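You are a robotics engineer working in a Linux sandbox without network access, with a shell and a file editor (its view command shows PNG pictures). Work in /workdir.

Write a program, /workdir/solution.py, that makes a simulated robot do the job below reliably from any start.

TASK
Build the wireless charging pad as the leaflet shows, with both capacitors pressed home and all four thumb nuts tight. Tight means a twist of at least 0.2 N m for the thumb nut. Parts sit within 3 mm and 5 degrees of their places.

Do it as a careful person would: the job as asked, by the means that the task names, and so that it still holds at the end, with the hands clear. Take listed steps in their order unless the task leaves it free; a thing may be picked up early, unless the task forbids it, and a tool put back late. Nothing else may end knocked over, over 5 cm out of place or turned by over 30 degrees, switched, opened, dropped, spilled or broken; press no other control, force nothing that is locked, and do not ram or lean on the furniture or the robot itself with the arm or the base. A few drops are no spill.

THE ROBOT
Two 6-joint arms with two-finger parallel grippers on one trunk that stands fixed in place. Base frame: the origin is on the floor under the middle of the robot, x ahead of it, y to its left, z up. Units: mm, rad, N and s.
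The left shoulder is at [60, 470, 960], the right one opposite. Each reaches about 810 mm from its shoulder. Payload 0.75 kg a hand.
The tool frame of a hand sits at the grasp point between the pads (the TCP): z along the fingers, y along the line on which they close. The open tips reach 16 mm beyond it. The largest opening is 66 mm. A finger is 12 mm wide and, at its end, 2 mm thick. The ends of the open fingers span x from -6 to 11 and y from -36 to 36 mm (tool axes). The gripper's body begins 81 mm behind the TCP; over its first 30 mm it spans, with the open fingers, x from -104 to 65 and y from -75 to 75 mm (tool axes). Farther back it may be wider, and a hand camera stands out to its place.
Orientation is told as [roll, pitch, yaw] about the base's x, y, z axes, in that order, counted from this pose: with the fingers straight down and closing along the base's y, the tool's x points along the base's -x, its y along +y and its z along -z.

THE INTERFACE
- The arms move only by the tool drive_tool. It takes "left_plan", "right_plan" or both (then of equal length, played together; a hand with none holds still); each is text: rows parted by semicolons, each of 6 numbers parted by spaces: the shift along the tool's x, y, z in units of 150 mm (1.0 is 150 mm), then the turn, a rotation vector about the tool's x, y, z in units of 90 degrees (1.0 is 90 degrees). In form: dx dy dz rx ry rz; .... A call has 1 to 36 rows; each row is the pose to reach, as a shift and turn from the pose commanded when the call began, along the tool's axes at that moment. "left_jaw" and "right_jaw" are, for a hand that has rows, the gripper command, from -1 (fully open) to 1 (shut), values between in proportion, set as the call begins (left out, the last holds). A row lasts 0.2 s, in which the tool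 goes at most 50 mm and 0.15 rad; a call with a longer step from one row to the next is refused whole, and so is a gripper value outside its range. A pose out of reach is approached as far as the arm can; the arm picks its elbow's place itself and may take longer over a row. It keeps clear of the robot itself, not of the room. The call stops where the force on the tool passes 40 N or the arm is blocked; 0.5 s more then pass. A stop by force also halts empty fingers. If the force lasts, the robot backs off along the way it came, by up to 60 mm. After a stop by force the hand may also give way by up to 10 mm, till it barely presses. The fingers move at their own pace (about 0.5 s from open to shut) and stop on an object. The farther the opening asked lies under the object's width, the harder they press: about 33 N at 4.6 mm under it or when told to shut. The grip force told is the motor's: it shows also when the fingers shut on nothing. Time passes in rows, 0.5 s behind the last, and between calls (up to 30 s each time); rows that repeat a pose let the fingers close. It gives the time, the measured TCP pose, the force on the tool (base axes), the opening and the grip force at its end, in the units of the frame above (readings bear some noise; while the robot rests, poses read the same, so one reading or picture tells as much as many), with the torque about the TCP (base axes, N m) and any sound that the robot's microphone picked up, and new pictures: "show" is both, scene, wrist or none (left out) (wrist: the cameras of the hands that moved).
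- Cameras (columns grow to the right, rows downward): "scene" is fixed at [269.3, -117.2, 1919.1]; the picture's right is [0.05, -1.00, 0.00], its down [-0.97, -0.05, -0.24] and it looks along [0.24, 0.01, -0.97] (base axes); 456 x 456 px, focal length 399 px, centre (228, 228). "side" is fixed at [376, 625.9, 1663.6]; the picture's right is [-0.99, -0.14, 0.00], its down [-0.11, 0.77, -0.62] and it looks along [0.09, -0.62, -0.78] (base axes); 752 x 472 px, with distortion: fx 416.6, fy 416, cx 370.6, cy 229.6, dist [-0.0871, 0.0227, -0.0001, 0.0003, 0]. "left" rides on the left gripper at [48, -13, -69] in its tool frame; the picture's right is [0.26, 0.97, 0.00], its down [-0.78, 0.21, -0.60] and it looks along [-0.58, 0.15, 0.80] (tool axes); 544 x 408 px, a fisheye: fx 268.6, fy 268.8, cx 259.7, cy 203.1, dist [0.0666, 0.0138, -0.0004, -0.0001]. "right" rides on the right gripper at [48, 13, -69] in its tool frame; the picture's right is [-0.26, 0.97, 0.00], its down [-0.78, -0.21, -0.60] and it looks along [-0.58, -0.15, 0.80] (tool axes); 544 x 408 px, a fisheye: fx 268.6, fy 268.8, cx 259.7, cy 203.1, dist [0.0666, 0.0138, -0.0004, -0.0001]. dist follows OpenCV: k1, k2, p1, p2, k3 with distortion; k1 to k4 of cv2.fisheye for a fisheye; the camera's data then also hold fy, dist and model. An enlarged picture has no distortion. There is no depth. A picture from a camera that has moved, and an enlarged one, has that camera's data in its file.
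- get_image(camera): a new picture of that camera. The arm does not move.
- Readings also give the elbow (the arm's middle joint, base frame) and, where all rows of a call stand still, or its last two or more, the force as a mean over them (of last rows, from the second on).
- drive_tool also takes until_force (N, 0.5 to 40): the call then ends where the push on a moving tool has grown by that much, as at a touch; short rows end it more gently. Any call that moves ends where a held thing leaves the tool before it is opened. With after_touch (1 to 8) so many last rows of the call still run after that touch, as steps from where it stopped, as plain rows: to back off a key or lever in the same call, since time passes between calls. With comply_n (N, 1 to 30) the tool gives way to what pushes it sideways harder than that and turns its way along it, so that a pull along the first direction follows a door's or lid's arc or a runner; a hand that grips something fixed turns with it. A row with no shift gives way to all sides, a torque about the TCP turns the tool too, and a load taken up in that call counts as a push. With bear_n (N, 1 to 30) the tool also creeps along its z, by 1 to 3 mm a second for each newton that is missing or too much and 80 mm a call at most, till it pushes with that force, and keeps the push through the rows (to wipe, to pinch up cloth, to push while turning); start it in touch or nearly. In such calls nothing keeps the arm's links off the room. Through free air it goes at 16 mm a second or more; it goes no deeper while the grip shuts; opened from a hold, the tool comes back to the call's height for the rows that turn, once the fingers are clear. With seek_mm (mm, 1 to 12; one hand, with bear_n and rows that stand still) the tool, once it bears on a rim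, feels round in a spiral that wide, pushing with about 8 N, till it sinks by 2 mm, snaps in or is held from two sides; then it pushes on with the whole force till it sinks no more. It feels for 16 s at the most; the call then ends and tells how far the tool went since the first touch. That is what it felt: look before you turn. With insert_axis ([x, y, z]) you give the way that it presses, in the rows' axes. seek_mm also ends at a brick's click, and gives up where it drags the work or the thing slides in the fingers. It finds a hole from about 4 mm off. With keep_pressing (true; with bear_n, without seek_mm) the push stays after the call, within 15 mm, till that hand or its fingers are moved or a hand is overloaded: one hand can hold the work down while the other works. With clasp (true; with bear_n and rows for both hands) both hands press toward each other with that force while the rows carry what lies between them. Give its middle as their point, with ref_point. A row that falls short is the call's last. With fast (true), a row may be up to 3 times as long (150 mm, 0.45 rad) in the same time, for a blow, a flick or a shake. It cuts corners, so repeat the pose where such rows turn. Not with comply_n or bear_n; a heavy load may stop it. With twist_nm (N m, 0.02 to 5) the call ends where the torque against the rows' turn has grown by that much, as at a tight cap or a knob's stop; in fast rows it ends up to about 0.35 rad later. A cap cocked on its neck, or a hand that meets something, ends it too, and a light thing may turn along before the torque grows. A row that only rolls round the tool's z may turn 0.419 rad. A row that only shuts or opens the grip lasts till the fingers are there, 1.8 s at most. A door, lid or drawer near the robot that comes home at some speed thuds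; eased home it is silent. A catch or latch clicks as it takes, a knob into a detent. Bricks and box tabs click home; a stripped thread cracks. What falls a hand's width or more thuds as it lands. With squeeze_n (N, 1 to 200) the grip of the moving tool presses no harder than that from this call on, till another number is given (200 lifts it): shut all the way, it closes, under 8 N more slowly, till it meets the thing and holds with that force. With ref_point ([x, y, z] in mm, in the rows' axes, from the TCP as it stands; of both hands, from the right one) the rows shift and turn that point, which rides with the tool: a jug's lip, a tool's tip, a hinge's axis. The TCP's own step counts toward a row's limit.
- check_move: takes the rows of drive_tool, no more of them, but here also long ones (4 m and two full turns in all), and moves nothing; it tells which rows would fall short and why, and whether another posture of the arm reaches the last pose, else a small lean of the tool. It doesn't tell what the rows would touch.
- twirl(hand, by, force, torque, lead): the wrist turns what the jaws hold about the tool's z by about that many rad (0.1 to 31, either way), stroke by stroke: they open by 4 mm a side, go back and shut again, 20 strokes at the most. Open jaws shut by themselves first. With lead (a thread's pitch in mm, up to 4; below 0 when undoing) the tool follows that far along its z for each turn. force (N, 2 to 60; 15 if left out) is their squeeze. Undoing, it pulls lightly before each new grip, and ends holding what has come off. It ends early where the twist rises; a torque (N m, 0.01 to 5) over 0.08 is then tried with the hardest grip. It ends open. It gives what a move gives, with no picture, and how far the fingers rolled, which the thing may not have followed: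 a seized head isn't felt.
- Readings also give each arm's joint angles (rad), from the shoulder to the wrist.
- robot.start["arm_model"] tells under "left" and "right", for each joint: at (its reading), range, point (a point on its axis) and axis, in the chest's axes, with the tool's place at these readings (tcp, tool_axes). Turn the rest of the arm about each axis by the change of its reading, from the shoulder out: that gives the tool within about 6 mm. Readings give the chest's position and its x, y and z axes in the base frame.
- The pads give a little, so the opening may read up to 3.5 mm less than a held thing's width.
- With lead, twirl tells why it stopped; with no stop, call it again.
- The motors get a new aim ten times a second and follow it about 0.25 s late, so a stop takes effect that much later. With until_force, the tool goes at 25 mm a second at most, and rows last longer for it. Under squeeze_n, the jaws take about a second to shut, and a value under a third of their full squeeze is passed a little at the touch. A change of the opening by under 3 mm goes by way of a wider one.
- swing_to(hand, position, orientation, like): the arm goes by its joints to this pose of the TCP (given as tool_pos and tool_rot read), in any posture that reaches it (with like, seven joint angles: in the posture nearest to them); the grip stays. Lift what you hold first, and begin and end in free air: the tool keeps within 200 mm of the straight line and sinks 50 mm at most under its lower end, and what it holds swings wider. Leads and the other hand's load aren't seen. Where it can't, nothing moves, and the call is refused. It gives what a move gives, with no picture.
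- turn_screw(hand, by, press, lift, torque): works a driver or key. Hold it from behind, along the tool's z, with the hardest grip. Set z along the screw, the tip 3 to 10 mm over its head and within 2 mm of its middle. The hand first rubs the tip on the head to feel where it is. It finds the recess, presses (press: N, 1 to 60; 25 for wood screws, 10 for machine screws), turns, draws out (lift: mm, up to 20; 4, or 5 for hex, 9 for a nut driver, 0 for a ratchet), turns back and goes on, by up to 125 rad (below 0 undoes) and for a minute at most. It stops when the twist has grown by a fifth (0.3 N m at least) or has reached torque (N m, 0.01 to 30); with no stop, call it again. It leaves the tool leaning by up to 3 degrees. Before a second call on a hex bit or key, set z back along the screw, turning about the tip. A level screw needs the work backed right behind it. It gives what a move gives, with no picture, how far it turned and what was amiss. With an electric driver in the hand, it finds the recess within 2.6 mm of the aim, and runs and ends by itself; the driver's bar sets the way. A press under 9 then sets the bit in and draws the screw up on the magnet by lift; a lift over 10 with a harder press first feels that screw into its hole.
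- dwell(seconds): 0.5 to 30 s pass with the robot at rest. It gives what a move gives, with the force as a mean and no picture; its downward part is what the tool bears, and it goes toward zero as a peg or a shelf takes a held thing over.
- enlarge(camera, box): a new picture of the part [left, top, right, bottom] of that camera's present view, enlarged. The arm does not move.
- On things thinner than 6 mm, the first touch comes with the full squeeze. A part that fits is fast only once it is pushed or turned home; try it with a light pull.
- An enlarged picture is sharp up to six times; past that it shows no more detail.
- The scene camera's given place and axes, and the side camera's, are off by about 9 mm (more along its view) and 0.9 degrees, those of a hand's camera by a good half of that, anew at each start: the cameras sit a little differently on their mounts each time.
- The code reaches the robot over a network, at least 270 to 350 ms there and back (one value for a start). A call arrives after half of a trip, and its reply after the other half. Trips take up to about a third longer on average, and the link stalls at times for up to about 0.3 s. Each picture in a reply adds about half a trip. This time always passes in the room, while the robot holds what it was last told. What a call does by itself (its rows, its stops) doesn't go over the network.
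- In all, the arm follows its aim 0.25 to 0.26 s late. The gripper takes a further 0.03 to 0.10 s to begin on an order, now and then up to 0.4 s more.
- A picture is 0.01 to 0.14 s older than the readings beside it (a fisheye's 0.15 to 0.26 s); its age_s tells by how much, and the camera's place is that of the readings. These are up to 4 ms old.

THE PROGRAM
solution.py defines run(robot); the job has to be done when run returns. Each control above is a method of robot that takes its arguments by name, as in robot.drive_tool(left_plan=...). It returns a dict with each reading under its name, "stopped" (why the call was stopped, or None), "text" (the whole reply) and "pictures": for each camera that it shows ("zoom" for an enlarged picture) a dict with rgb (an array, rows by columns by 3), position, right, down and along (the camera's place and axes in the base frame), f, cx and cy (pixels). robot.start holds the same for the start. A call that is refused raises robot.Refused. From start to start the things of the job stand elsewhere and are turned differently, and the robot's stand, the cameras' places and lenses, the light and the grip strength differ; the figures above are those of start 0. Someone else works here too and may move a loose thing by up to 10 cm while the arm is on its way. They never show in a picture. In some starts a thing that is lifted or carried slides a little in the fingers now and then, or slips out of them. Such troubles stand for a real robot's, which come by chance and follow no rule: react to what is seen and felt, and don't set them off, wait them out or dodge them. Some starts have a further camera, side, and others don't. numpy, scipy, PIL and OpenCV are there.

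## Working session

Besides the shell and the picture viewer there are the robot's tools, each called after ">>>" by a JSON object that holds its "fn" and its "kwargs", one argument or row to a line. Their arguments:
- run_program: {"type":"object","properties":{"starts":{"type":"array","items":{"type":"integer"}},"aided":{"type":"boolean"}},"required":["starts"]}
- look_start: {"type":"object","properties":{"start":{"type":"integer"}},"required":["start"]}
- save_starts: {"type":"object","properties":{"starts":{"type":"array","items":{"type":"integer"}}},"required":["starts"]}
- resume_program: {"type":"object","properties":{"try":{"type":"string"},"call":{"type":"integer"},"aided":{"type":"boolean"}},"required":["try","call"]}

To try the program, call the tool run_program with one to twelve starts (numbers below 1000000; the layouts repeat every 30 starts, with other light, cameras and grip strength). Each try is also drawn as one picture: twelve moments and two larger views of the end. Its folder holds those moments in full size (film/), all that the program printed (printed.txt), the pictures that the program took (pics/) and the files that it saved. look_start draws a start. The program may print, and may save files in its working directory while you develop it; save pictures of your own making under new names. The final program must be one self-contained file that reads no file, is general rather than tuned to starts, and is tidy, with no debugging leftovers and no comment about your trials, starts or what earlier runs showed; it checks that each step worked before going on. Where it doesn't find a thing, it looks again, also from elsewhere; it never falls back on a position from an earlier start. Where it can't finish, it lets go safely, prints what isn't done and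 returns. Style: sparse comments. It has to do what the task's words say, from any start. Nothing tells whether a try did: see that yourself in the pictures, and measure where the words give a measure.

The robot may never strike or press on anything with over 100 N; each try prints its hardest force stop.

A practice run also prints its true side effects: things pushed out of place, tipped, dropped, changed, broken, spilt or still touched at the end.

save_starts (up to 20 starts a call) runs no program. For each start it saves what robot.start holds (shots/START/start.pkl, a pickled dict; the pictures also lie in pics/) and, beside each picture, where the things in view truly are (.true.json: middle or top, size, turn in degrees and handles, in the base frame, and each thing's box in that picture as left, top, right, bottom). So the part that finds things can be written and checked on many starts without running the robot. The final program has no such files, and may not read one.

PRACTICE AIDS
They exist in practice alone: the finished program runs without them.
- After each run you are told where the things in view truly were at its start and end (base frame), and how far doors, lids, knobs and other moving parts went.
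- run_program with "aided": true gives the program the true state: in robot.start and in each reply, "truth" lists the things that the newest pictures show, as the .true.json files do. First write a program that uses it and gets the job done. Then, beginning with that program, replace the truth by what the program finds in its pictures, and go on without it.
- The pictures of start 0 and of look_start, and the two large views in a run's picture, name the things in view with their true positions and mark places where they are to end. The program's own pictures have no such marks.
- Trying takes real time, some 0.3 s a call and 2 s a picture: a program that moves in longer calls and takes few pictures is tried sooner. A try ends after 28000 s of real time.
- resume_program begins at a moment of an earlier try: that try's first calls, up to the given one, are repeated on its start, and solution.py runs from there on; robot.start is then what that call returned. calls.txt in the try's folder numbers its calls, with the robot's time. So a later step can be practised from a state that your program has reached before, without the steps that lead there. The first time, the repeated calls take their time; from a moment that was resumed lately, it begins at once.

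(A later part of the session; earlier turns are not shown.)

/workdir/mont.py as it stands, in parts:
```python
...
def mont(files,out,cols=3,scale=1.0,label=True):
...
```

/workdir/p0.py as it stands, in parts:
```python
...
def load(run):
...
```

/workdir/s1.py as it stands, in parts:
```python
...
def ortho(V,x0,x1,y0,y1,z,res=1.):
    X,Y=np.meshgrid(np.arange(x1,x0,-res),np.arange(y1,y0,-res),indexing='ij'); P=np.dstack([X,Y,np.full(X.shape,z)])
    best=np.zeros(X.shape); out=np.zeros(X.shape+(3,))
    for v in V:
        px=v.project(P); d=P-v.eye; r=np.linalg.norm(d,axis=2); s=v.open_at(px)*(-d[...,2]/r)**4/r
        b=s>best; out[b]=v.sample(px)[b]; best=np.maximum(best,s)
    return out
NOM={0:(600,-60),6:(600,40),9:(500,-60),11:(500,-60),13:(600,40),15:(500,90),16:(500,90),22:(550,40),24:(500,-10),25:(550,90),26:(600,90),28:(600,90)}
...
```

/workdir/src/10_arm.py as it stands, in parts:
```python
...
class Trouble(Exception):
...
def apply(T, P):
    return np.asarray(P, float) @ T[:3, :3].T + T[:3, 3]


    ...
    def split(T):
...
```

```bash
cd /workdir && cat src/20_sight.py
```

```text
# ---------------------------------------------------------------- shapes

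# Colour as the cameras show it, and how much its brightness varies.
LOOKS = {
    'ground': ((130, 160, 160), .3), 'plate': ((150, 150, 148), .5), 'black': ((35, 35, 35), .4),
    'ferrite': ((85, 83, 83), .35), 'white': ((235, 228, 212), .25), 'steel': ((165, 168, 165), .6),
    'gold': ((170, 120, 25), .4), 'red': ((185, 50, 45), .3), 'beige': ((222, 208, 155), .25),
    'copper': ((170, 90, 50), .3), 'hole': ((65, 62, 55), .4), 'eyelet': ((125, 122, 110), .3),
    'finger': ((48, 48, 47), .4), 'tint': ((105, 145, 150), .1), 'tray': ((125, 148, 180), .3),
    'mat': ((122, 160, 142), .2), 'pink': ((220, 168, 172), .3), 'unknown': ((1, 1, 1), 99.)}
LOOK_INDEX = {name: k for k, name in enumerate(LOOKS)}
OPPONENT = np.array([[1 / 3, 1 / 3, 1 / 3], [1, -1, 0], [0, -1, 1]], np.float32)
LOOK_TONE = np.log(np.array([v[0] for v in LOOKS.values()]) + 12.) @ OPPONENT.T
LOOK_SPREAD = np.array([v[1] for v in LOOKS.values()])


def block(look, x, y, z, top=None):
    """A box between the given bounds; top gives other bounds in x and y for its upper face."""
    def ring(x, y, z):
        return [[x[0], y[0], z], [x[1], y[0], z], [x[1], y[1], z], [x[0], y[1], z]]
    return look, np.array([ring(x, y, z[0]), ring(*(top or (x, y)), z[1])], float)


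def rod(look, x, y, *levels, sides=20):
    """A round, convex solid through the given (radius, height) levels."""
    a = (np.arange(sides) + .5) * 2 * PI / sides
    grow = 2 / (1 + np.cos(PI / sides))
    return look, np.array([np.c_[x + grow * r * np.cos(a), y + grow * r * np.sin(a), np.full(sides, z)] for r, z in levels])


def disc(look, x, y, radius, z, sides=16):
    return rod(look, x, y, (radius, z - .01), (radius, z + .01), sides=sides)


def placed(T, solids):
    return [(look, apply(T, rings)) for look, rings in solids]


class Shape:
    """Convex solids, each a stack of rings, with sample points along their edges."""

    def __init__(self, solids, spacing=2.):
        self.solids = solids
        self.corners = np.vstack([rings.reshape(-1, 3) for _, rings in solids])
        self.planes, self.balls, edges, first = [], [], [], 0
        for index, (_, rings) in enumerate(solids):
            k, n = rings.shape[:2]
            after, middle = np.roll(rings, -1, 1), rings.mean((0, 1))
            sides = np.cross(after[1:] - rings[:-1], rings[1:] - after[:-1]).reshape(-1, 3)
            ends = np.cross(rings - middle, after - middle).sum(1)[[0, -1]]
            on = np.vstack([(rings[:-1] + after[1:]).reshape(-1, 3) / 2, rings[[0, -1]].mean(1)])
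            normals = unit(np.vstack([sides, ends]))
            normals *= np.sign(((on - middle) * normals).sum(1))[:, None]
            self.planes.append((normals, (normals * on).sum(1)))
            self.balls.append(np.r_[middle, np.linalg.norm(rings - middle, axis=2).max()])
            corner = first + np.arange(k * n).reshape(k, n)
            face = np.vstack([np.full(n, (k - 1) * n), np.arange((k - 1) * n).reshape(k - 1, n), np.full(n, (k - 1) * n + 1)])
            a, b = np.r_[corner.ravel(), corner[:-1].ravel()], np.r_[np.roll(corner, -1, 1).ravel(), corner[1:].ravel()]
            left, right = np.r_[face[:-1].ravel(), face[1:-1].ravel()], np.r_[face[1:].ravel(), np.roll(face[1:-1], 1, 1).ravel()]
            edges.append(np.c_[a, b, np.full(len(a), index), normals[left], normals[right]])
            first += k * n
        edges, self.balls = np.vstack(edges), np.array(self.balls)
        self.looks = np.array([LOOK_INDEX[look] for look, _ in solids])
        ends = edges[:, :2].astype(int)
        length = np.linalg.norm(np.diff(self.corners[ends], axis=1)[:, 0], axis=1)
        count = np.where(length > .3, np.ceil(length / spacing / np.maximum(1, length / 60)), 0).astype(int)
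        which = np.repeat(np.arange(len(edges)), count)
        self.ends, self.share = ends[which], np.concatenate([(np.arange(c) + .5) / c for c in count if c])[:, None]
        a, b = self.corners[self.ends[:, 0]], self.corners[self.ends[:, 1]]
        self.points, self.tangents = a + (b - a) * self.share, unit(b - a)
        self.owner, self.faces = edges[which, 2].astype(int), edges[which, 3:].reshape(-1, 2, 3)

    def hit(self, eye, rays):
        """For each ray from the eye: the distance to the first solid, its index and its normal there."""
        depth, solid, normal = np.full(len(rays), np.inf), np.full(len(rays), -1), np.zeros((len(rays), 3))
        to = self.balls[:, :3] - eye
        near = (to ** 2).sum(1)[:, None] - np.maximum(to @ rays.T, 0) ** 2 < self.balls[:, 3:] ** 2
        for index in np.flatnonzero(near.any(1)):
            normals, offsets = self.planes[index]
            some = np.flatnonzero(near[index])
            slope = rays[some] @ normals.T
            t = (offsets - normals @ eye) / np.where(slope == 0, 1e-12, slope)
            entries = np.where(slope < 0, t, -np.inf)
            entry = entries.max(1)
            good = (entry < np.where(slope < 0, np.inf, t).min(1)) & (entry > 0) & (entry < depth[some])
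            depth[some[good]], solid[some[good]] = entry[good], index
            normal[some[good]] = normals[entries[good].argmax(1)]
        return depth, solid, normal


# ---------------------------------------------------------------- pictures

class View:
    """A picture, the camera's pose, and the shapes (with their poses) that may hide things in it."""

    def __init__(self, picture, camera, others=()):
        self.rgb = cv2.GaussianBlur(picture['rgb'].astype(np.float32), (0, 0), .6)
        self.tone = np.log(self.rgb + 12) @ OPPONENT.T
        self.camera, self.others = camera, list(others)
        self.focal = np.array([picture['f'], picture.get('fy', picture['f'])], float)
        self.centre = np.array([picture['cx'], picture['cy']], float)
        self.fisheye = picture.get('model') == 'fisheye'
        self.dist = np.r_[np.array(picture['dist'] if self.fisheye else [0.])[::-1], 1.]
        self.size = np.array(self.rgb.shape[1::-1])

    @property
    def eye(self):
        return self.camera[:3, 3]

    def project(self, points):
        P = (points - self.eye) @ self.camera[:3, :3]
        r = np.hypot(P[..., 0], P[..., 1]) + 1e-9
        angle = np.minimum(np.arctan2(r, P[..., 2]), 1.5)
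        out = angle * np.polyval(self.dist, angle ** 2) if self.fisheye else np.tan(angle)
        return P[..., :2] * (out / r)[..., None] * self.focal + self.centre

    def rays(self, pixels):
        p = (np.asarray(pixels, float) - self.centre) / self.focal
        r = np.hypot(p[..., 0], p[..., 1]) + 1e-9
        angles = np.linspace(0, 1.5, 400)
        angle = np.interp(r, angles * np.polyval(self.dist, angles ** 2), angles) if self.fisheye else np.arctan(r)
        return np.concatenate([p * (np.sin(angle) / r)[..., None], np.cos(angle)[..., None]], -1) @ self.camera[:3, :3].T

    def ground(self, pixels, z):
        rays = self.rays(pixels)
        return self.eye + rays * ((z - self.eye[2]) / np.minimum(rays[..., 2], -.05))[..., None]

    def inside(self, pixels, margin=3):
        return ((pixels > margin) & (pixels < self.size - 1 - margin)).all(-1) & (np.linalg.norm((pixels - self.centre) / self.focal, axis=-1) < 1.12)

    def sample(self, pixels, image=None):
        return cv2.remap(self.rgb if image is None else image, pixels.astype(np.float32), None, cv2.INTER_LINEAR, borderMode=cv2.BORDER_REPLICATE)

    def open_at(self, pixels):
        """Whether the pixels are in the picture and clear of the shapes known to be in the way."""
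        coarse = np.dstack(np.meshgrid(np.arange(0, self.size[0] + 3, 4), np.arange(0, self.size[1] + 3, 4)))
        free = self.cast(self.rays(coarse).reshape(-1, 3), self.others)[0] < 0
        free = cv2.erode(free.reshape(coarse.shape[:2]).astype(np.float32), np.ones((3, 3)))
        return self.inside(pixels) & (self.sample(pixels / 4, free) > .5)

    def cast(self, rays, shapes):
        """For each ray: which of the shapes it meets first, the solid, the distance, its look and how far that faces up."""
        n = len(rays)
        which, solid, depth = np.full(n, -1), np.full(n, -1), np.full(n, np.inf)
        look, facing = np.full(n, LOOK_INDEX['ground']), np.ones(n)
        for k, (shape, T) in enumerate(shapes):
            d, s, normal = shape.hit(apply(inv(T), self.eye), rays @ T[:3, :3])
            first = d < depth
            which[first], solid[first], depth[first] = k, s[first], d[first]
            look[first], facing[first] = shape.looks[s[first]], normal[first] @ T[2, :3]
        return which, solid, depth, look, facing


class Outline:
    """The edges of a shape that a view should show, and the change of colour across each."""

    def __init__(self, view, shape, T, limit=700):
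        self.view, self.shape = view, shape
        sight = unit(shape.points - apply(inv(T), view.eye))
        front = np.einsum('nfk,nk->nf', shape.faces, sight) < 0
        crease = front.all(1) & ((shape.faces[:, 0] * shape.faces[:, 1]).sum(1) < .8)
        across = np.cross(shape.tangents, sight)
        some = np.flatnonzero((crease | (front[:, 0] != front[:, 1])) & (np.linalg.norm(across, axis=1) > .15))
        some = some[view.inside(view.project(apply(T, shape.points[some])))]
        points, across = apply(T, shape.points[some]), unit(across[some]) @ T[:3, :3].T
        distance = np.linalg.norm(points - view.eye, axis=1)
        offsets = np.array([-1, 1, -3, 3])[:, None, None] * across * (distance[:, None] * .8 / view.focal[0])
        rays = unit(points + offsets - view.eye).reshape(-1, 3)
        which, solid, depth, look, facing = (v.reshape(4, -1) for v in view.cast(rays, [(shape, T)] + view.others))
        seen = ((which[:2] == 0) & (solid[:2] == shape.owner[some])).any(0) & (depth[:2] > distance * .93).all(0)
        seen &= ~((which > 0) & (depth < distance * .97)).any(0)
        change = LOOK_TONE[look[1]] - LOOK_TONE[look[0]]
        change[:, 0] += .35 * (np.maximum(facing[1], 0) - np.maximum(facing[0], 0))
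        spread = np.where(look[0] == look[1], .22, np.hypot(LOOK_SPREAD[look[0]], LOOK_SPREAD[look[1]]))
        spread = np.c_[spread, np.full((len(some), 2), .09)]
        plain = (look[0] != look[1]) | (LOOK_TONE[look[0], 0] > 4.3)
        seen &= plain & (spread[:, 0] < 9) & (np.linalg.norm(change / spread, axis=1) > 1.2)
        keep = np.flatnonzero(seen)
        keep = keep[np.unique(np.linspace(0, len(keep) - 1, min(len(keep), limit)).astype(int))] if len(keep) else keep
        self.index, self.change, self.spread = some[keep], change[keep], spread[keep]
        self.points, self.across = shape.points[self.index], across[keep] @ T[:3, :3]
        self.tangents, self.distance = shape.tangents[self.index], distance[keep]

    def __len__(self):
        return len(self.index)

    def agreement(self, found):
        wanted = self.change / self.spread
        size = np.linalg.norm(wanted, axis=1)
        found = found / self.spread
        match = (found * wanted).sum(-1) / size
        return np.clip(match / (.5 * size), 0, 1) * (match / (np.linalg.norm(found, axis=-1) + 1e-6)) ** 2

    def scores(self, poses, width=2.):
        """A quick, rough measure of how well each of many poses suits the picture."""
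        view, poses = self.view, np.array(poses)
        span = self.across * (self.distance * width / view.focal[0])[:, None]
        tones = []
        for side in (-1, 1):
            points = (self.points + side * span) @ poses[:, :3, :3].transpose(0, 2, 1) + poses[:, None, :3, 3]
            tones.append(view.sample(view.project(points), view.tone))
        return self.agreement(tones[1] - tones[0]).mean(1)

    def search(self, T, reach):
        """Looks across each edge for the step in colour that suits it best."""
        view, points = self.view, apply(T, self.points)
        pixels = view.project(points)
        along = unit(view.project(points + .1 * self.tangents @ T[:3, :3].T) - pixels)
        normal = along[:, ::-1] * (1, -1)
        normal *= np.sign(((view.project(points + .1 * self.across @ T[:3, :3].T) - pixels) * normal).sum(1))[:, None]
        steps = np.arange(-np.ceil(reach) - 2.5, np.ceil(reach) + 2.6, .5)
        line = pixels[:, None] + steps[:, None] * normal[:, None]
        colour = sum(view.sample(line + k * along[:, None]) for k in (-1, 0, 1)) / 3
        slope = np.linalg.norm(colour[:, 2:] - colour[:, :-2], axis=2)
        before, here, after = slope[:, 2:-4], slope[:, 3:-3], slope[:, 4:-2]
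        tone = np.log(colour + 12) @ OPPONENT.T
        merit = self.agreement((tone[:, 7:-1] - tone[:, 1:-7]).transpose(1, 0, 2)).T
        merit *= (here >= before) & (here > after) & (here > 3)
        best = (merit * (1 + .2 * here / (here.max(1, keepdims=True) + 1)) / (1 + (steps[4:-4] / reach) ** 2)).argmax(1)
        pick = np.arange(len(best)), best
        fine = .25 * (after - before)[pick] / np.maximum((2 * here - before - after)[pick], 1e-6)
        self.normal, self.merit = normal, np.where(merit[pick] > .2, merit[pick], 0)
        self.found = pixels + normal * (steps[4:-4][best] + np.clip(fine, -.25, .25))[:, None]

    def errors(self, T):
        """Each edge's distance from what was found, and its slope by a shift and a turn of the shape."""
        points = apply(T, self.points)
        pixels = self.view.project(points + .05 * np.vstack([np.zeros(3), np.eye(3)])[:, None])
        slope = ((pixels[1:] - pixels[0]) * self.normal).sum(2).T / .05
        return ((self.found - pixels[0]) * self.normal).sum(1), np.c_[slope, np.cross(points - T[:3, 3], slope)]


def grid(*axes):
    return np.array(list(itertools.product(*axes)), float)


def steps_to(limit, step):
    return np.arange(-(limit // step), limit // step + 1) * step


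def belief(*spreads):
    """The weight of a guess at a pose that is good to the given shifts and turns."""
    return np.diag(1 / np.array(spreads, float) ** 2)


class Fit:
    """A shape's pose that suits the edges in some views; support is the share of them that was found."""

    def __init__(self, views, shape, guess, prior, reach=8., start=None):
        T = guess if start is None else start
        self.pose, self.support, self.count, self.weight, self.outlines = T, 0., 0, prior, []
        for reaches in ([reach, reach * .7, reach * .45], [3., 2., 2.]):
            outlines = [o for o in (Outline(view, shape, T) for view in views) if len(o)]
            if sum(map(len, outlines)) < 8:
                return
            for width in np.maximum(reaches, 2.):
                for outline in outlines:
                    outline.search(T, width)
                merit = np.concatenate([o.merit for o in outlines])
                for _ in range(3):
                    error, slope = (np.concatenate(v) for v in zip(*(o.errors(T) for o in outlines)))
                    trust = merit / (1 + (error / (.3 * width)) ** 2) ** 2
                    trust /= (1 + len(error) / 100) * (width / 4) ** 2
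                    weight = slope.T @ (slope * trust[:, None]) + prior
                    T = nudged(T, np.linalg.solve(weight, slope.T @ (trust * error) - prior @ difference(T, guess)))
        self.pose, self.weight, self.outlines, self.count = T, weight, outlines, len(error)
        self.support = float(np.mean((merit > 0) * np.exp(-(error / 1.2) ** 2)))
```

```bash
cd /workdir && cat src/30_parts.py src/40_find.py src/dev.py x7.py
```

```text
# ---------------------------------------------------------------- the things

PLATE, STUD_TOP = 10., 67.
STUDS = [(-70., 74.), (-70., -74.), (70., 74.), (70., -74.)]
POCKETS = [flat(0, 0, PLATE, PI / 6 + k * PI / 3) @ flat(47, 0, 0) for k in range(6)]


def base_solids():
    """The origin is on the bench under the post; x points to the sockets."""
    solids = [block('plate', (-89.4, 136.6), (-89.1, 89.1), (8.5, PLATE)), rod('white', 0, 0, (10, PLATE), (10, 38), (7, 40))]
    bracket = [block('black', (25.35, 27.95), (-10.45, 10.45), (0, 4.8), ((26, 27.95), (-10.45, 10.45)))]
    bracket += [block('black', (15, 27.95), (7.85 * s, 10.45 * s), (0, 4.8), ((15, 27.95), (8.5 * s, 10.45 * s))) for s in (-1, 1)]
    for pocket in POCKETS:
        solids += placed(pocket, bracket) + placed(pocket @ flat(0, 0, 0, PI), bracket)
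    for x, y in STUDS:
        solids.append(rod('steel', x, y, (3, PLATE), (3, 65), (2, STUD_TOP), sides=10))
    for s in (-1, 1):
        solids += [rod('white', 96, 16 * s, (6.1, PLATE), (6.1, 22), sides=14),
                   rod('gold', 96, 16 * s, (2.9, 22), (2.9, 31.8), (1.9, 32.8), sides=10),
                   block('black', (111.7, 128.3), (60 * s - 21.3, 60 * s + 21.3), (PLATE, 16.9))]
    return solids


def fingers(width):
    wedge = block('finger', (-16, 16.6), (4, 19.8), (-25, 16), ((-1.2, 8.7), (0, 1.7)))
    knuckle = block('unknown', (-22, 22), (4.5, 38), (-36, -23), ((-16.5, 17.2), (3, 21)))
    root = block('unknown', (-30, 22), (4.5, 38), (-70, -36))
    return Shape([s for side in (-1, 1) for s in placed(pose((0, side * width / 2, 0), np.diag([1, side, 1])), [wedge, knuckle, root])], 1.)


def coil_solids():
    solids = [rod('beige', 0, 0, (74, 0), (74, 3.6), sides=40), rod('copper', 0, 0, (69.4, 3.6), (69.4, 4.8), (68.4, 5.8), sides=40),
              disc('beige', 0, 0, 28.5, 5.8, 28), rod('beige', 0, 0, (17.8, 3.6), (17.8, 24), sides=24),
              disc('hole', 0, 0, 10.6, 24, 20), block('beige', (70, 106), (-27.8, 27.8), (0, 3.2))]
    return solids + [disc('eyelet', 96, y, 7, 3.7) for y in (-16, 16)]


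BASE = Shape(base_solids())
BAR = Shape([block('ferrite', (-24.9, 24.9), (-7.4, 7.4), (-5.9, 5.9))], 1.)
COIL = Shape(coil_solids())
CAPACITOR = Shape([block('red', (-20.8, 20.8), (-9.75, 9.75), (-14.8, 14.8))]
                  + [block('steel', (x - 1, x + 1), (-2.5, 2.5), (-21, -14.8)) for x in (-15, 15)], 1.)
SPACER = Shape([rod('white', 0, 0, (7.95, -20), (7.95, 20))] + [disc('eyelet', 0, 0, 3.6, z) for z in (-20, 20)], 1.)
COVER = Shape([block('tint', (-84, 84), (-88, 88), (0, 4)), block('black', (-6.8, 6.8), (-24.4, 24.4), (4, 21.5))], 1.5)
NUT = Shape([rod('gold', 0, 0, (12.3, -3), (12.3, 7), sides=24), rod('gold', 0, 0, (7, -7), (7, -3), sides=16)]
            + [disc('black', 0, 0, 3.3, z) for z in (-7, 7)], 1.)


# ---------------------------------------------------------------- finding the base, and learning each arm's errors from it

def level_grid(centre, half, z, step):
    x, y = np.meshgrid(centre[0] + steps_to(half, step), centre[1] + steps_to(half, step))
    return np.dstack([x, y, np.full(x.shape, z)])


def find_base(view, centre, spread, yaws):
    """Looks for the pattern of black brackets round the given place."""
    step, half = 2., 70
    points = level_grid(centre, spread + half * step, BENCH + PLATE + 3, step)
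    pixels = view.project(points)
    grey, seen = view.sample(pixels).mean(2) + 10, view.open_at(pixels)
    dark = (np.clip((.85 - grey / cv2.morphologyEx(grey, cv2.MORPH_CLOSE, np.ones((11, 11)))) / .3, 0, 1) * seen).astype(np.float32)
    dark = (cv2.GaussianBlur(dark, (0, 0), 1.2) - cv2.GaussianBlur(dark, (0, 0), 5)) * seen
    found = []
    for scale, yaw in itertools.product((.92, .96, 1, 1.04, 1.08), yaws):
        pattern = np.zeros((2 * half + 1,) * 2, np.uint8)
        for look, rings in BASE.solids:
            if look == 'black':
                corners = (rings[0] @ rot_z(yaw).T)[:, :2] * scale / step + half
                cv2.fillConvexPoly(pattern, np.round(corners * 8).astype(np.int32), 255, cv2.LINE_AA, 3)
        _, score, _, (i, j) = cv2.minMaxLoc(cv2.matchTemplate(dark, np.float32(pattern / pattern.sum()), cv2.TM_CCORR))
        hub = view.eye + (points[j + half, i + half] - view.eye) / scale
        found.append((score, pose(hub - UP * (PLATE + 3), rot_z(yaw))))
    found.sort(key=lambda v: -v[0])
    guesses = []
    for _, T in found[:60]:
        if len(guesses) < 2 or all(abs(wrap(yaw_of(T) - yaw_of(other))) > .4 for other in guesses):
            guesses.append(T)
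    fits = [Fit([view], BASE, T, belief(40, 40, 40, .3, .3, .3), 10.) for T in guesses[:7]]
    best = max(fits, key=lambda fit: fit.support)
    return best if best.support > .6 and best.count > 250 else None


def find_fingers(arm, pictures):
    """Where the open fingers truly are, in the tool's frame as the camera's told place has it."""
    shape, views = fingers(66.), [View(picture, arm.told_mount) for picture in pictures]
    guesses = [pose(d) for d in grid(steps_to(16, 1.6), steps_to(12, 1.5), steps_to(16, 4))]
    scores = sum(Outline(view, shape, np.eye(4), 100).scores(guesses, 3.) for view in views[:2])
    return Fit(views, shape, np.eye(4), belief(6, 6, 6, .006, .006, .006), 7., guesses[scores.argmax()])


def calibrate(arms, sightings, base):
    """Fits joint offsets, shoulders and camera mounts to sightings of the base. Returns the base's pose."""
    spreads = np.r_[np.tile(np.r_[[.05] * 6, 3, 3, 2, np.ones(6)], len(arms)), 3, .006, .006, 50, 50, .2]
    shapes = {arm: np.linalg.cholesky(np.linalg.inv(arm.fingers.weight) + np.diag([.2, .2, .2, .002, .002, .002]) ** 2) for arm in arms}

    def settings(x):
        trunk = nudged(pose((450, 0, BENCH)), np.r_[0, 0, x[-6:-3], 0]) @ pose((-450, 0, -BENCH))
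        out = {arm: (v[:6], shifted(trunk, v[6:9]), inv(nudged(arm.fingers.pose, shapes[arm] @ v[9:])) @ arm.told_mount)
               for arm, v in zip(arms, x[:-6].reshape(-1, 15))}
        return out, flat(base[0, 3] + x[-3], base[1, 3] + x[-2], BENCH, yaw_of(base) + x[-1])

    seen = []
    for arm, told, camera, fit in sightings:
        scatter = np.linalg.inv(fit.weight) + np.diag([.25, .25, .25, .001, .001, .001]) ** 2
        seen.append((arm, ik(arm.side, told @ inv(arm.told_mount)), camera, fit.pose, np.linalg.inv(np.linalg.cholesky(scatter))))

    def residuals(x):
        values, where = settings(x)
        out = []
        for arm, q, camera, T, weight in seen:
            offset, root, mount = values[arm]
            miss = weight @ difference(camera @ inv(root @ fk(arm.side, q + offset) @ mount) @ where, T)
            out.append(miss / (1 + miss @ miss / 60) ** .25)
        return np.r_[np.concatenate(out), x / spreads]

    values, where = settings(least_squares(residuals, np.zeros(len(spreads)), x_scale=spreads, method='lm', ftol=1e-4).x)
    for arm in arms:
        arm.offset, arm.root, arm.mount = values[arm]
    return where
import pickle, time, sys, os
np.set_printoptions(precision=2, suppress=True, linewidth=200)


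class Spy:
    """Development wrapper: logs each call with its reply, pictures apart."""
    def __init__(self, robot):
        self.tag = None; self.r = robot; self.start = robot.start; self.Refused = robot.Refused; self.n = 0
        self.f = open('log.pkl', 'wb'); self.keep('start', {}, robot.start); self.t0 = time.time(); self.tag = None
    def keep(self, name, kw, r):
        r = dict(r); P = {}
        for k, p in (r.get('pictures') or {}).items():
            P[k] = dict(p); P[k]['rgb'] = cv2.imencode('.jpg', p['rgb'][:, :, ::-1], [1, 97, cv2.IMWRITE_JPEG_SAMPLING_FACTOR, cv2.IMWRITE_JPEG_SAMPLING_FACTOR_444])[1]
        r['pictures'] = P
        pickle.dump(dict(n=self.n, name=name, kw=kw, r=r, tag=getattr(self, 'tag', None)), self.f); self.f.flush()
    def __getattr__(self, name):
        def call(**kw):
            r = getattr(self.r, name)(**kw); self.n += 1; self.keep(name, kw, r); return r
        return call


def load_log(path):
    out = []
    with open(path, 'rb') as f:
        while True:
            try: e = pickle.load(f)
            except Exception: return out
            out.append(e)


def pic_of(e, k):
    p = dict(e['r']['pictures'][k]); p['rgb'] = cv2.imdecode(p['rgb'], 1)[:, :, ::-1].copy(); return p
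def view_of(arm, picture=None, others=()):
    tool = arm.tool
    return View(picture or arm.picture, tool @ arm.mount, [(fingers(arm.width), tool)]+list(others))

def looking_at(arm, point, distance, turn=0., lean=0., cant=0., ray=(0, -.33, 1)):
    away = np.asarray(point) - SHOULDER[arm.side]
    for extra in np.arange(0, .7, .05):
        T = tool_at((0, 0, 0), np.arctan2(away[1], away[0]) + turn, lean, cant)
        T = pose(R=rot_exp(unit(np.cross(away, UP)) * extra)) @ T
        T = shifted(T, point - apply(T @ arm.mount, unit(np.array(ray)) * distance))
        if arm.joints_for(T)[2] > .6: break
    return T
K=np.array([1,1,1,57.3,57.3,57.3])
park={'left':tool_at((300,450,1000)),'right':tool_at((300,-450,1000))}
def setup(robot):
    A=[Arm(robot,s) for s in SHOULDER]
    for a in A: a.sync()
    A[1].move(park['right']); base=None; sight=[]
    for a in A:
        sg=1 if a.side=='left' else -1
        a.move(looking_at(a,(490,0,BENCH) if base is None else base[:3,3],370,sg*.5),hold=1,look=True,jaw=66.)
        a.fingers=find_fingers(a,[a.picture,robot.start['pictures'][a.side]]); a.mount=inv(a.fingers.pose)@a.told_mount
        v=view_of(a); f=find_base(v,(490,0),200,np.arange(0,360,4)*DEG)
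        sight.append((a,camera_pose(a.picture),v.camera,f)); base=calibrate(A[:A.index(a)+1],sight,f.pose if base is None else base)
        for turn,lean,cant,d in ((0,.45,0,260),(-.9,0,0,220),(-.5,.3,-.25,230),(0,0,0,190),(.7,.3,.25,230),(1.3,0,0,260)):
            a.move(looking_at(a,apply(base,(10,0,10)),d,sg*turn,lean,sg*cant),hold=1,look=True); v=view_of(a)
            f=find_base(v,base[:2,3],40,yaw_of(base)+np.arange(-6,7,3)*DEG)
            if f: 
                sight.append((a,camera_pose(a.picture),v.camera,f)); base=calibrate(A[:A.index(a)+1],sight,base)
        a.move(park[a.side])
    pickle.dump(dict(base=base,arms={a.side:(a.offset,a.root,a.mount,a.told_mount) for a in A}),open('cal.pkl','wb'))
    b=[t for t in robot.start['truth'] if t['name']=='pad base'][0]
    return A,base,base@inv(flat(*b['centre'][:2],740,(b['yaw']+90)*DEG)@flat(-24,0,0))
def coarse(views,shape,T,sh=8,turn=0):
    G=[nudged(T,np.r_[d[:2],0,0,0,d[2]]) for d in grid(steps_to(sh,1.),steps_to(sh,1.),steps_to(turn*DEG,3*DEG) if turn else [0])]
    s=sum(o.scores(G,3.) for o in (Outline(v,shape,T,120) for v in views) if len(o)); return G[s.argmax()]
def st(a,msg=''):
    print('%d t%.0f %s'%(a.robot.n,a.reply['time'],msg),'w%.1f g%.0f'%(a.width,a.reply[a.side+'_grip_force']),'F',a.force.round(0),'M',a.moment,a.reply['stopped'] or '',a.reply.get('sound',''))
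def tip_at(p,yaw,lean): return tool_at(p,yaw,lean)@pose((-3.7,0,-16))
def pick(a,shape,P,G,jaw,turn=6,lift=70):
    a.robot.tag='pre'; a.move(raised(a.tool,0),raised(P@G,110)); a.move(raised(P@G,45),jaw=jaw,hold=1,look=True)
    v=view_of(a); f=Fit([v],shape,P,belief(6,6,.4,.01,.01,.1),5,coarse([v],shape,P,10,turn))
    print('pre %.2f'%f.support,difference(f.pose,P)*K); P=f.pose
    a.robot.tag='grasp'; a.move(P@G,step=15); a.settle(P@G,1.,2); print('at',difference(a.tool,P@G)*K); held=inv(a.tool)@P
    a.drive([a.aim]*5,jaw=0,look=True); st(a,'shut')
    a.robot.tag='held'; a.move(raised(a.tool,lift),look=True,hold=1); st(a,'lifted')
    return inhand(a,shape,held)
def inhand(a,shape,held):
    f=Fit([view_of(a)],shape,a.tool@held,belief(2,2,2,.06,.06,.06),7); print('inhand %.2f'%f.support,difference(inv(a.tool)@f.pose,held)*K,np.diag(np.linalg.inv(f.weight))**.5*K)
    return inv(a.tool)@f.pose
def hover(a,shape,held,base,seat,up,high=70):
    a.robot.tag='hover'
    a.move(raised(base@seat@inv(held),high)); a.move(raised(base@seat@inv(held),up+4),look=True,hold=1)
    held=inhand(a,shape,held)
    f=Fit([view_of(a,others=[(shape,a.tool@held)])],BASE,base,belief(2,2,1,.005,.005,.02),5); print('base %.2f'%f.support,f.count,difference(f.pose,base)*K); base=f.pose
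    goal=raised(base@seat@inv(held),up); n=a.robot.n; a.settle(goal,.5,6); print('settled',a.robot.n-n,difference(a.tool,goal)*K,'q2 %.2f'%a.q[2]); st(a)
    return base@seat@inv(held),held
def release(a,jaw,up=60):
    a.robot.tag='release'; a.drive([a.aim]*4,jaw=jaw,look=True); a.move(raised(a.tool,up),look=True,hold=1)
def check(a,shape,T,base):
    f=Fit([view_of(a,others=[(BASE,base)])],shape,T,belief(3,3,3,.06,.06,.06),6); print('check %.2f'%f.support,difference(f.pose,T)*K)
```

View /workdir/start0/pics/000_scene.png

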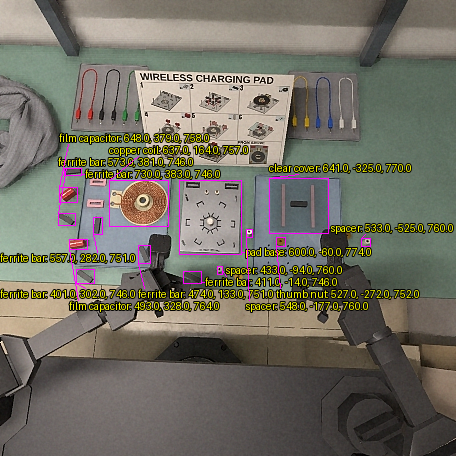

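```bash
cd /workdir && cat e6.py p0.py s1.py s2.py; cat geo.py mont.py; ls v | head -50; ls pics | head
```

```text
def view_of(arm, picture=None):
    tool = arm.tool
    return View(picture or arm.picture, tool @ arm.mount, [(fingers(arm.width), tool)])

def looking_at(arm, point, distance, turn=0., lean=0., cant=0., ray=(0, -.33, 1)):
    away = np.asarray(point) - SHOULDER[arm.side]
    for extra in np.arange(0, .7, .05):
        T = tool_at((0, 0, 0), np.arctan2(away[1], away[0]) + turn, lean, cant)
        T = pose(R=rot_exp(unit(np.cross(away, UP)) * extra)) @ T
        T = shifted(T, point - apply(T @ arm.mount, unit(np.array(ray)) * distance))
        if arm.joints_for(T)[2] > .6: break
    return T

def run(robot):
    robot=Spy(robot)
    A=[Arm(robot,s) for s in SHOULDER]
    for a in A: a.sync()
    park={'left':tool_at((300,450,1000)),'right':tool_at((300,-450,1000))}
    A[1].move(park['right']); base=None; sight=[]
    for a in A:
        sg=1 if a.side=='left' else -1
        robot.tag='first'
        a.move(looking_at(a,(490,0,BENCH) if base is None else base[:3,3],370,sg*.5),hold=1,look=True,jaw=66.)
        a.fingers=find_fingers(a,[a.picture,robot.start['pictures'][a.side]]); a.mount=inv(a.fingers.pose)@a.told_mount
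        v=view_of(a); f=find_base(v,(490,0),200,np.arange(0,360,4)*DEG)
        print(a.side,'fingers %.2f'%a.fingers.support,f and f.support)
        if f is None: return
        sight.append((a,camera_pose(a.picture),v.camera,f)); base=calibrate(A[:A.index(a)+1],sight,f.pose if base is None else base)
        robot.tag='cal'
        for turn,lean,cant,d in ((0,.45,0,260),(-.9,0,0,220),(-.5,.3,-.25,230),(0,0,0,190),(.7,.3,.25,230),(1.3,0,0,260)):
            a.move(looking_at(a,apply(base,(10,0,10)),d,sg*turn,lean,sg*cant),hold=1,look=True); v=view_of(a)
            f=find_base(v,base[:2,3],40,yaw_of(base)+np.arange(-6,7,3)*DEG)
            if f: 
                sight.append((a,camera_pose(a.picture),v.camera,f)); print('  %.2f'%f.support,difference(f.pose,base)*[1,1,1,57,57,57])
                base=calibrate(A[:A.index(a)+1],sight,base)
        robot.tag='survey'; c=apply(base,(24,0,0))
        for dx,dy in ((-160,20),(-160,230),(-30,230),(120,250),(140,440),(-10,440),(-160,440)):
            P=c+[dx,sg*dy,0]; away=P-SHOULDER[a.side]
            a.move(looking_at(a,P,310,-np.arctan2(away[1],away[0])-sg*.25,0,ray=(0,-.5,1)),hold=1,look=True)
        a.move(park[a.side])
    print(a.reply['time'],[x.offset*57 for x in A],base[:3,3],yaw_of(base)*57.3)
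    pickle.dump(dict(base=base,arms={a.side:(a.offset,a.root,a.mount,a.told_mount) for a in A}),open('cal.pkl','wb'))
exec(open('/workdir/geo.py').read()); exec(open('/workdir/src/30_parts.py').read()); exec(open('/workdir/src/40_find.py').read())
class Fake:
    def __init__(s,start): s.start=start
def full(e):
    r=dict(e['r']); r['pictures']={k:pic_of(e,k) for k in r['pictures']}; return r
def arms_of(L,cal=None):
    r=full(L[0]); A={s:Arm(Fake(r),s) for s in SHOULDER}
    if cal:
        for s,a in A.items(): a.offset,a.root,a.mount,a.told_mount=cal['arms'][s]
    return A
def view_at(a,p):
    q=ik(a.side,camera_pose(p)@inv(a.told_mount)); tool=a.root@fk(a.side,q+a.offset)
    v=View(p,tool@a.mount,[(fingers(66.),tool)]); v.tool=tool; return v
def calib008(run):
    L=load_log(f'runs/{run}/log.pkl'); A=arms_of(L); b=[t for t in L[0]['r']['truth'] if t['name']=='pad base'][0]
    base=flat(*b['centre'][:2],740,(b['yaw']+90)*DEG)@flat(-24,0,0); sight=[]
    for s,a in A.items():
        P=[pic_of(e,s) for e in L if e['tag']=='base' and s in e['r']['pictures']]
        a.fingers=find_fingers(a,P[:2]); a.mount=inv(a.fingers.pose)@a.told_mount
        for p in P:
            v=view_at(a,p); f=find_base(v,base[:2,3],60,yaw_of(base)+np.arange(-9,10,3)*DEG)
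            if f: sight.append((a,camera_pose(p),v.camera,f))
    base=calibrate(list(A.values()),sight,base); print(run,len(sight),base[:3,3],yaw_of(base)/DEG)
    pickle.dump(dict(base=base,arms={a.side:(a.offset,a.root,a.mount,a.told_mount) for a in A.values()}),open(f'runs/{run}/cal.pkl','wb'))
def load(run):
    L=load_log(f'runs/{run}/log.pkl'); cal=pickle.load(open(f'runs/{run}/cal.pkl','rb')); A=arms_of(L,cal); V=[]; side=None
    for e in L[1:]:
        for k in e['r']['pictures']:
            if k in A: side=k
            if k in A or k=='zoom':
                v=view_at(A[side],pic_of(e,k)); v.tag,v.kind,v.side,v.n=e['tag'],k,side,e['n']; V.append(v)
    truth=L[0]['r'].get('truth'); X=np.eye(4)
    if truth:
        b=[t for t in truth if t['name']=='pad base'][0]
        X=cal['base']@inv(flat(*b['centre'][:2],740,(b['yaw']+90)*DEG)@flat(-24,0,0))
    return L,A,V,cal['base'],truth,X
if __name__=='__main__':
    for r in ('008_start5','008_start19'): calib008(r)
exec(open('/workdir/p0.py').read().split("if __name__=='__main__':\n    for r in")[0])
def ortho(V,x0,x1,y0,y1,z,res=1.):
    X,Y=np.meshgrid(np.arange(x1,x0,-res),np.arange(y1,y0,-res),indexing='ij'); P=np.dstack([X,Y,np.full(X.shape,z)])
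    best=np.zeros(X.shape); out=np.zeros(X.shape+(3,))
    for v in V:
        px=v.project(P); d=P-v.eye; r=np.linalg.norm(d,axis=2); s=v.open_at(px)*(-d[...,2]/r)**4/r
        b=s>best; out[b]=v.sample(px)[b]; best=np.maximum(best,s)
    return out
NOM={0:(600,-60),6:(600,40),9:(500,-60),11:(500,-60),13:(600,40),15:(500,90),16:(500,90),22:(550,40),24:(500,-10),25:(550,90),26:(600,90),28:(600,90)}
if __name__=='__main__':
  ims=[]
  for s in (0,15,24,22):
    L,A,V,base,truth,X=load(f'010_start{s}'); nx,ny=apply(X,(*NOM[s],740))[:2]
    im=ortho([v for v in V if v.tag=='survey'],nx-260,nx+330,ny-640,ny+640,745.,1.3)[:,:,::-1].astype(np.uint8).copy()
    for x in range(-200,330,100): r=int((330-x)/1.3); cv2.line(im,(0,r),(im.shape[1],r),(0,255,255),1); cv2.putText(im,str(x),(2,r-2),0,.45,(0,0,255),1)
    for y in range(-600,640,200): c=int((640-y)/1.3); cv2.line(im,(c,0),(c,im.shape[0]),(0,255,255),1); cv2.putText(im,str(y),(c+2,12),0,.45,(0,0,255),1)
    ims.append(im)
  mont(ims,'v/a.png',2,1)
exec(open('/workdir/s1.py').read().split("if __name__=='__main__':\n  ims")[0])
def station(G):
    S=[block('mat',(G['edge'],160),(-600,600),(-1,0))]
    for y0,y1 in ((G['y0'],G['y1']),(-G['y1'],-G['y0'])):
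        x0,x1,w,h=G['x0'],G['x1'],G['w'],G['h']
        S+=[block('tray',(x0+1,x1-1),(y0+1,y1-1),(0,5)),block('tray',(x0,x0+w),(y0,y1),(0,h)),block('tray',(x1-w,x1),(y0,y1),(0,h)),block('tray',(x0,x1),(y0,y0+w),(0,h)),block('tray',(x0,x1),(y1-w,y1),(0,h))]
    for x in (G['fx0'],G['fx1']): S.append(block('pink',(x-G['fw'],x+G['fw']),(G['fy']-G['fl'],G['fy']+G['fl']),(5,G['fh'])))
    for y in (G['ry0'],G['ry1']): S.append(block('pink',(G['rx0'],G['rx1']),(y-G['rw'],y+G['rw']),(5,G['rh'])))
    for x in (G['px0'],G['px1']):
        for k in range(4): S.append(rod('black',x,G['py']-k*G['pd'],(G['pr'],5),(G['pr'],G['ph']),sides=8))
    return S
G=dict(edge=-220,x0=-169,x1=141,y0=131,y1=399,w=4,h=9,fx0=26,fx1=97,fw=12,fy=357,fl=25,fh=12,ry0=-218,ry1=-312,rx0=-28,rx1=110,rw=4,rh=19,px0=-87,px1=-139,py=-178,pd=58,pr=2.5,ph=12)
groups,poses=[],[]
for s in (0,15,24,22,6,28):
    L,A,V,base,truth,X=load(f'010_start{s}'); groups.append([v for v in V if v.tag=='survey']); poses.append(X@flat(*NOM[s],740))
P0=list(poses)
G,poses,outs=bundle(station,G,groups,poses,[k for k in G if k!='edge' or 1],[7,5,4,3,2.5,2],belief(1,1,1,.003,.003,.01),sig=4)
for T,T0 in zip(poses,P0): print(difference(T,T0)*[1,1,1,57,57,57])
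ims=[draw(groups[2][k],[(outs[2][k],poses[2])],1.7) for k in (2,8)]; mont(ims,'v/a.png',2,1)
exec(open('/workdir/off.py').read()); exec(open('/workdir/src/20_sight.py').read())
from mont import mont
def draw(view, items, scale=2, gamma=.75):
    im=np.clip(view.rgb,0,255); im=(255*(im/255.)**gamma).astype(np.uint8)[:,:,::-1]
    im=cv2.resize(im,None,fx=scale,fy=scale,interpolation=cv2.INTER_CUBIC)
    for o,T in items:
        if not len(o): continue
        if not hasattr(o,'found'): o.search(T,2.)
        px=view.project(apply(T,o.points)); e,_=o.errors(T)
        for p,m,x in zip(px,o.merit,e):
            c=(0,255,0) if m>0 and abs(x)<.8 else (0,200,255) if m>0 else (255,0,255)
            cv2.circle(im,tuple(np.round(((p+.5)*scale-.5)*8).astype(int)),6,c,-1,cv2.LINE_AA,3)
    return im
def wire(im,view,solids,T,scale=2,col=(0,255,255)):
    for _,r in solids:
        for a,b in ((r,np.roll(r,-1,1)),(r[:-1],r[1:])):
            for p,q in zip(a.reshape(-1,3),b.reshape(-1,3)):
                px=view.project(apply(T,np.linspace(p,q,12)))
                cv2.polylines(im,[np.round(((px+.5)*scale-.5)*8).astype(np.int32)],False,col,1,cv2.LINE_AA,3)
    return im
def bundle(make,G,groups,poses,free,reaches,prior=None,sig=1.5,quiet=False):
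    """groups: list of lists of views sharing a pose."""
    G=dict(G); G0=dict(G); names=list(free); P0=list(poses); poses=list(poses)
    for reach in reaches:
        S=Shape(make(G),1.); D=[]
        for n in names:
            H=dict(G); H[n]+=1e-3; D.append((np.vstack([r.reshape(-1,3) for _,r in make(H)])-S.corners)/1e-3)
        D=np.array(D); m=len(names); N=m+6*len(groups); A=np.zeros((N,N)); b=np.zeros(N); outs=[]; sup=[]
        for k,(vs,T) in enumerate(zip(groups,poses)):
            outs.append([])
            for v in vs:
                o=Outline(v,S,T,2500); outs[-1].append(o)
                if len(o)<5: continue
                sc=v.focal[0]/268.6; w=max(reach*sc**.7,2.); o.search(T,w); e,J=o.errors(T)
                en,sh=S.ends[o.index],S.share[o.index]
                dP=(D[:,en[:,0]]*(1-sh)+D[:,en[:,1]]*sh)@T[:3,:3].T
                Jg=(dP*J[:,:3]).sum(2).T; JJ=np.c_[Jg,J]; t=o.merit/(1+(e/(.35*w))**2)**2/20
                idx=np.r_[np.arange(m),m+6*k+np.arange(6)]
                A[np.ix_(idx,idx)]+=JJ.T@(JJ*t[:,None]); b[idx]+=JJ.T@(t*e); sup.append(np.mean((o.merit>0)*(np.abs(e)<1)))
            pr=belief(20,20,20,.1,.1,.1) if prior is None else prior; s=slice(m+6*k,m+6*k+6); A[s,s]+=pr; b[s]-=pr@difference(T,P0[k])
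        for i,n in enumerate(names): A[i,i]+=1/sig**2; b[i]-=(G[n]-G0[n])/sig**2
        x=np.linalg.solve(A,b); C=np.linalg.inv(A)
        for i,n in enumerate(names): G[n]+=x[i]
        poses=[nudged(T,x[m+6*k:m+6*k+6]) for k,T in enumerate(poses)]
    if not quiet: print('sup %.2f '%np.mean(sup)+' '.join('%s=%.2f(%.2f)'%(n,G[n],C[i,i]**.5) for i,n in enumerate(names)))
    return G,poses,outs
import sys,cv2,numpy as np
def mont(files,out,cols=3,scale=1.0,label=True):
    ims=[cv2.imread(f) if isinstance(f,str) else f for f in files]
    ims=[cv2.resize(i,None,fx=scale,fy=scale,interpolation=cv2.INTER_CUBIC if scale>1 else cv2.INTER_AREA) if scale!=1 else i.copy() for i in ims]
    h=max(i.shape[0] for i in ims); w=max(i.shape[1] for i in ims)
    rows=(len(ims)+cols-1)//cols
    M=np.zeros((rows*h,cols*w,3),np.uint8)
    for k,i in enumerate(ims):
        if label and isinstance(files[k],str): cv2.putText(i,files[k].split('/')[-1][:-4],(3,12),0,0.45,(0,255,255),1)
        M[k//cols*h:k//cols*h+i.shape[0],k%cols*w:k%cols*w+i.shape[1]]=i
    cv2.imwrite(out,M)
if __name__=='__main__':
    mont(sys.argv[4:],sys.argv[1],int(sys.argv[2]),float(sys.argv[3]))
008_start19.png
008_start5.png
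a.png
b.png
bg.pkl
bg2.pkl
bp.pkl
c.png
cal.pkl
```

```bash
cd /workdir && export OMP_NUM_THREADS=1 && cat off.py && cat > s4.py <<'EOF'
exec(open('/workdir/s1.py').read().split("if __name__=='__main__':\n  ims")[0])
ims=[]
for s in (28,15):
    L,A,V,base,truth,X=load(f'010_start{s}'); nx,ny=apply(X,(*NOM[s],740))[:2]
    im=ortho([v for v in V if v.tag=='survey'],nx-260,nx+260,ny-600,ny+600,750.,.9)[:,:,::-1].astype(np.uint8).copy()
    ims.append(im)
    for t in truth: print(t['name'],t['centre'],t['yaw'],t.get('tilt'))
mont(ims,'v/a.png',1,1)
EOF
time python3 s4.py
```

```text
import glob
exec(open('/workdir/src/10_arm.py').read()); exec(open('/workdir/src/dev.py').read())
def read_of(r,h):
    return pose(r[h+'_tool_pos'],Rotation.from_euler('xyz',r[h+'_tool_rot']).as_matrix()@DOWN)
def commands(L,h):
    """(entry, commanded pose) for each move of hand h"""
    aim=None
    for e in L:
        kw=e['kw']
        if e['name']=='swing_to' and kw['hand']==h:
            aim=pose(kw['position'],Rotation.from_euler('xyz',kw['orientation']).as_matrix()@DOWN); yield e,aim
        elif e['name']=='drive_tool' and h+'_plan' in kw and aim is not None:
            v=np.array(kw[h+'_plan'].split(';')[-1].split(),float)
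            aim=aim@pose(v[:3]*150,rot_exp(v[3:]*PI/2)); yield e,aim
pad base [600.0, 90.0, 774.0] -90.0 0
ferrite bar [624.0, 541.0, 746.0] 36.0 0
ferrite bar [744.0, 529.0, 746.0] 81.0 0
ferrite bar [528.0, 542.0, 746.0] -43.0 0
ferrite bar [428.0, 498.0, 746.0] 30.0 0
ferrite bar [553.0, 428.0, 751.0] 39.0 0
ferrite bar [457.0, 277.0, 751.0] 122.0 0
copper coil [631.0, 310.0, 757.0] -90.0 0
clear cover [641.0, -175.0, 770.0] -90.0 0
spacer [422.0, -305.0, 760.0] -150.0 0
spacer [398.0, -178.0, 760.0] -71.0 0
spacer [455.0, 10.0, 760.0] 179.0 0
spacer [392.0, -125.0, 760.0] 61.0 0
film capacitor [758.0, 299.0, 754.0] -91.0 65
film capacitor [672.0, 207.0, 758.0] -174.0 0
thumb nut [422.0, 162.0, 747.0] 63.0 0
pad base [519.0, 84.0, 774.0] 78.0 0
ferrite bar [727.0, 470.0, 746.0] -81.0 0
ferrite bar [452.0, 429.0, 751.0] -133.0 0
ferrite bar [349.0, 596.0, 746.0] 141.0 0
ferrite bar [300.0, 320.0, 746.0] 86.0 0
ferrite bar [364.0, 410.0, 751.0] 106.0 0
ferrite bar [324.0, 165.0, 746.0] 131.0 0
copper coil [531.0, 310.0, 757.0] -90.0 0
clear cover [541.0, -175.0, 770.0] -90.0 0
spacer [310.0, -136.0, 760.0] -172.0 0
spacer [532.0, -293.0, 765.0] -90.0 0
spacer [309.0, -74.0, 760.0] -61.0 0
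spacer [422.0, -217.0, 765.0] -134.0 0
film capacitor [429.0, 535.0, 758.0] -68.0 0
film capacitor [614.0, 516.0, 750.0] -23.0 90
thumb nut [343.0, 14.0, 747.0] -64.0 0
real	0m6.495s
user	0m5.962s
sys	0m0.708s
```

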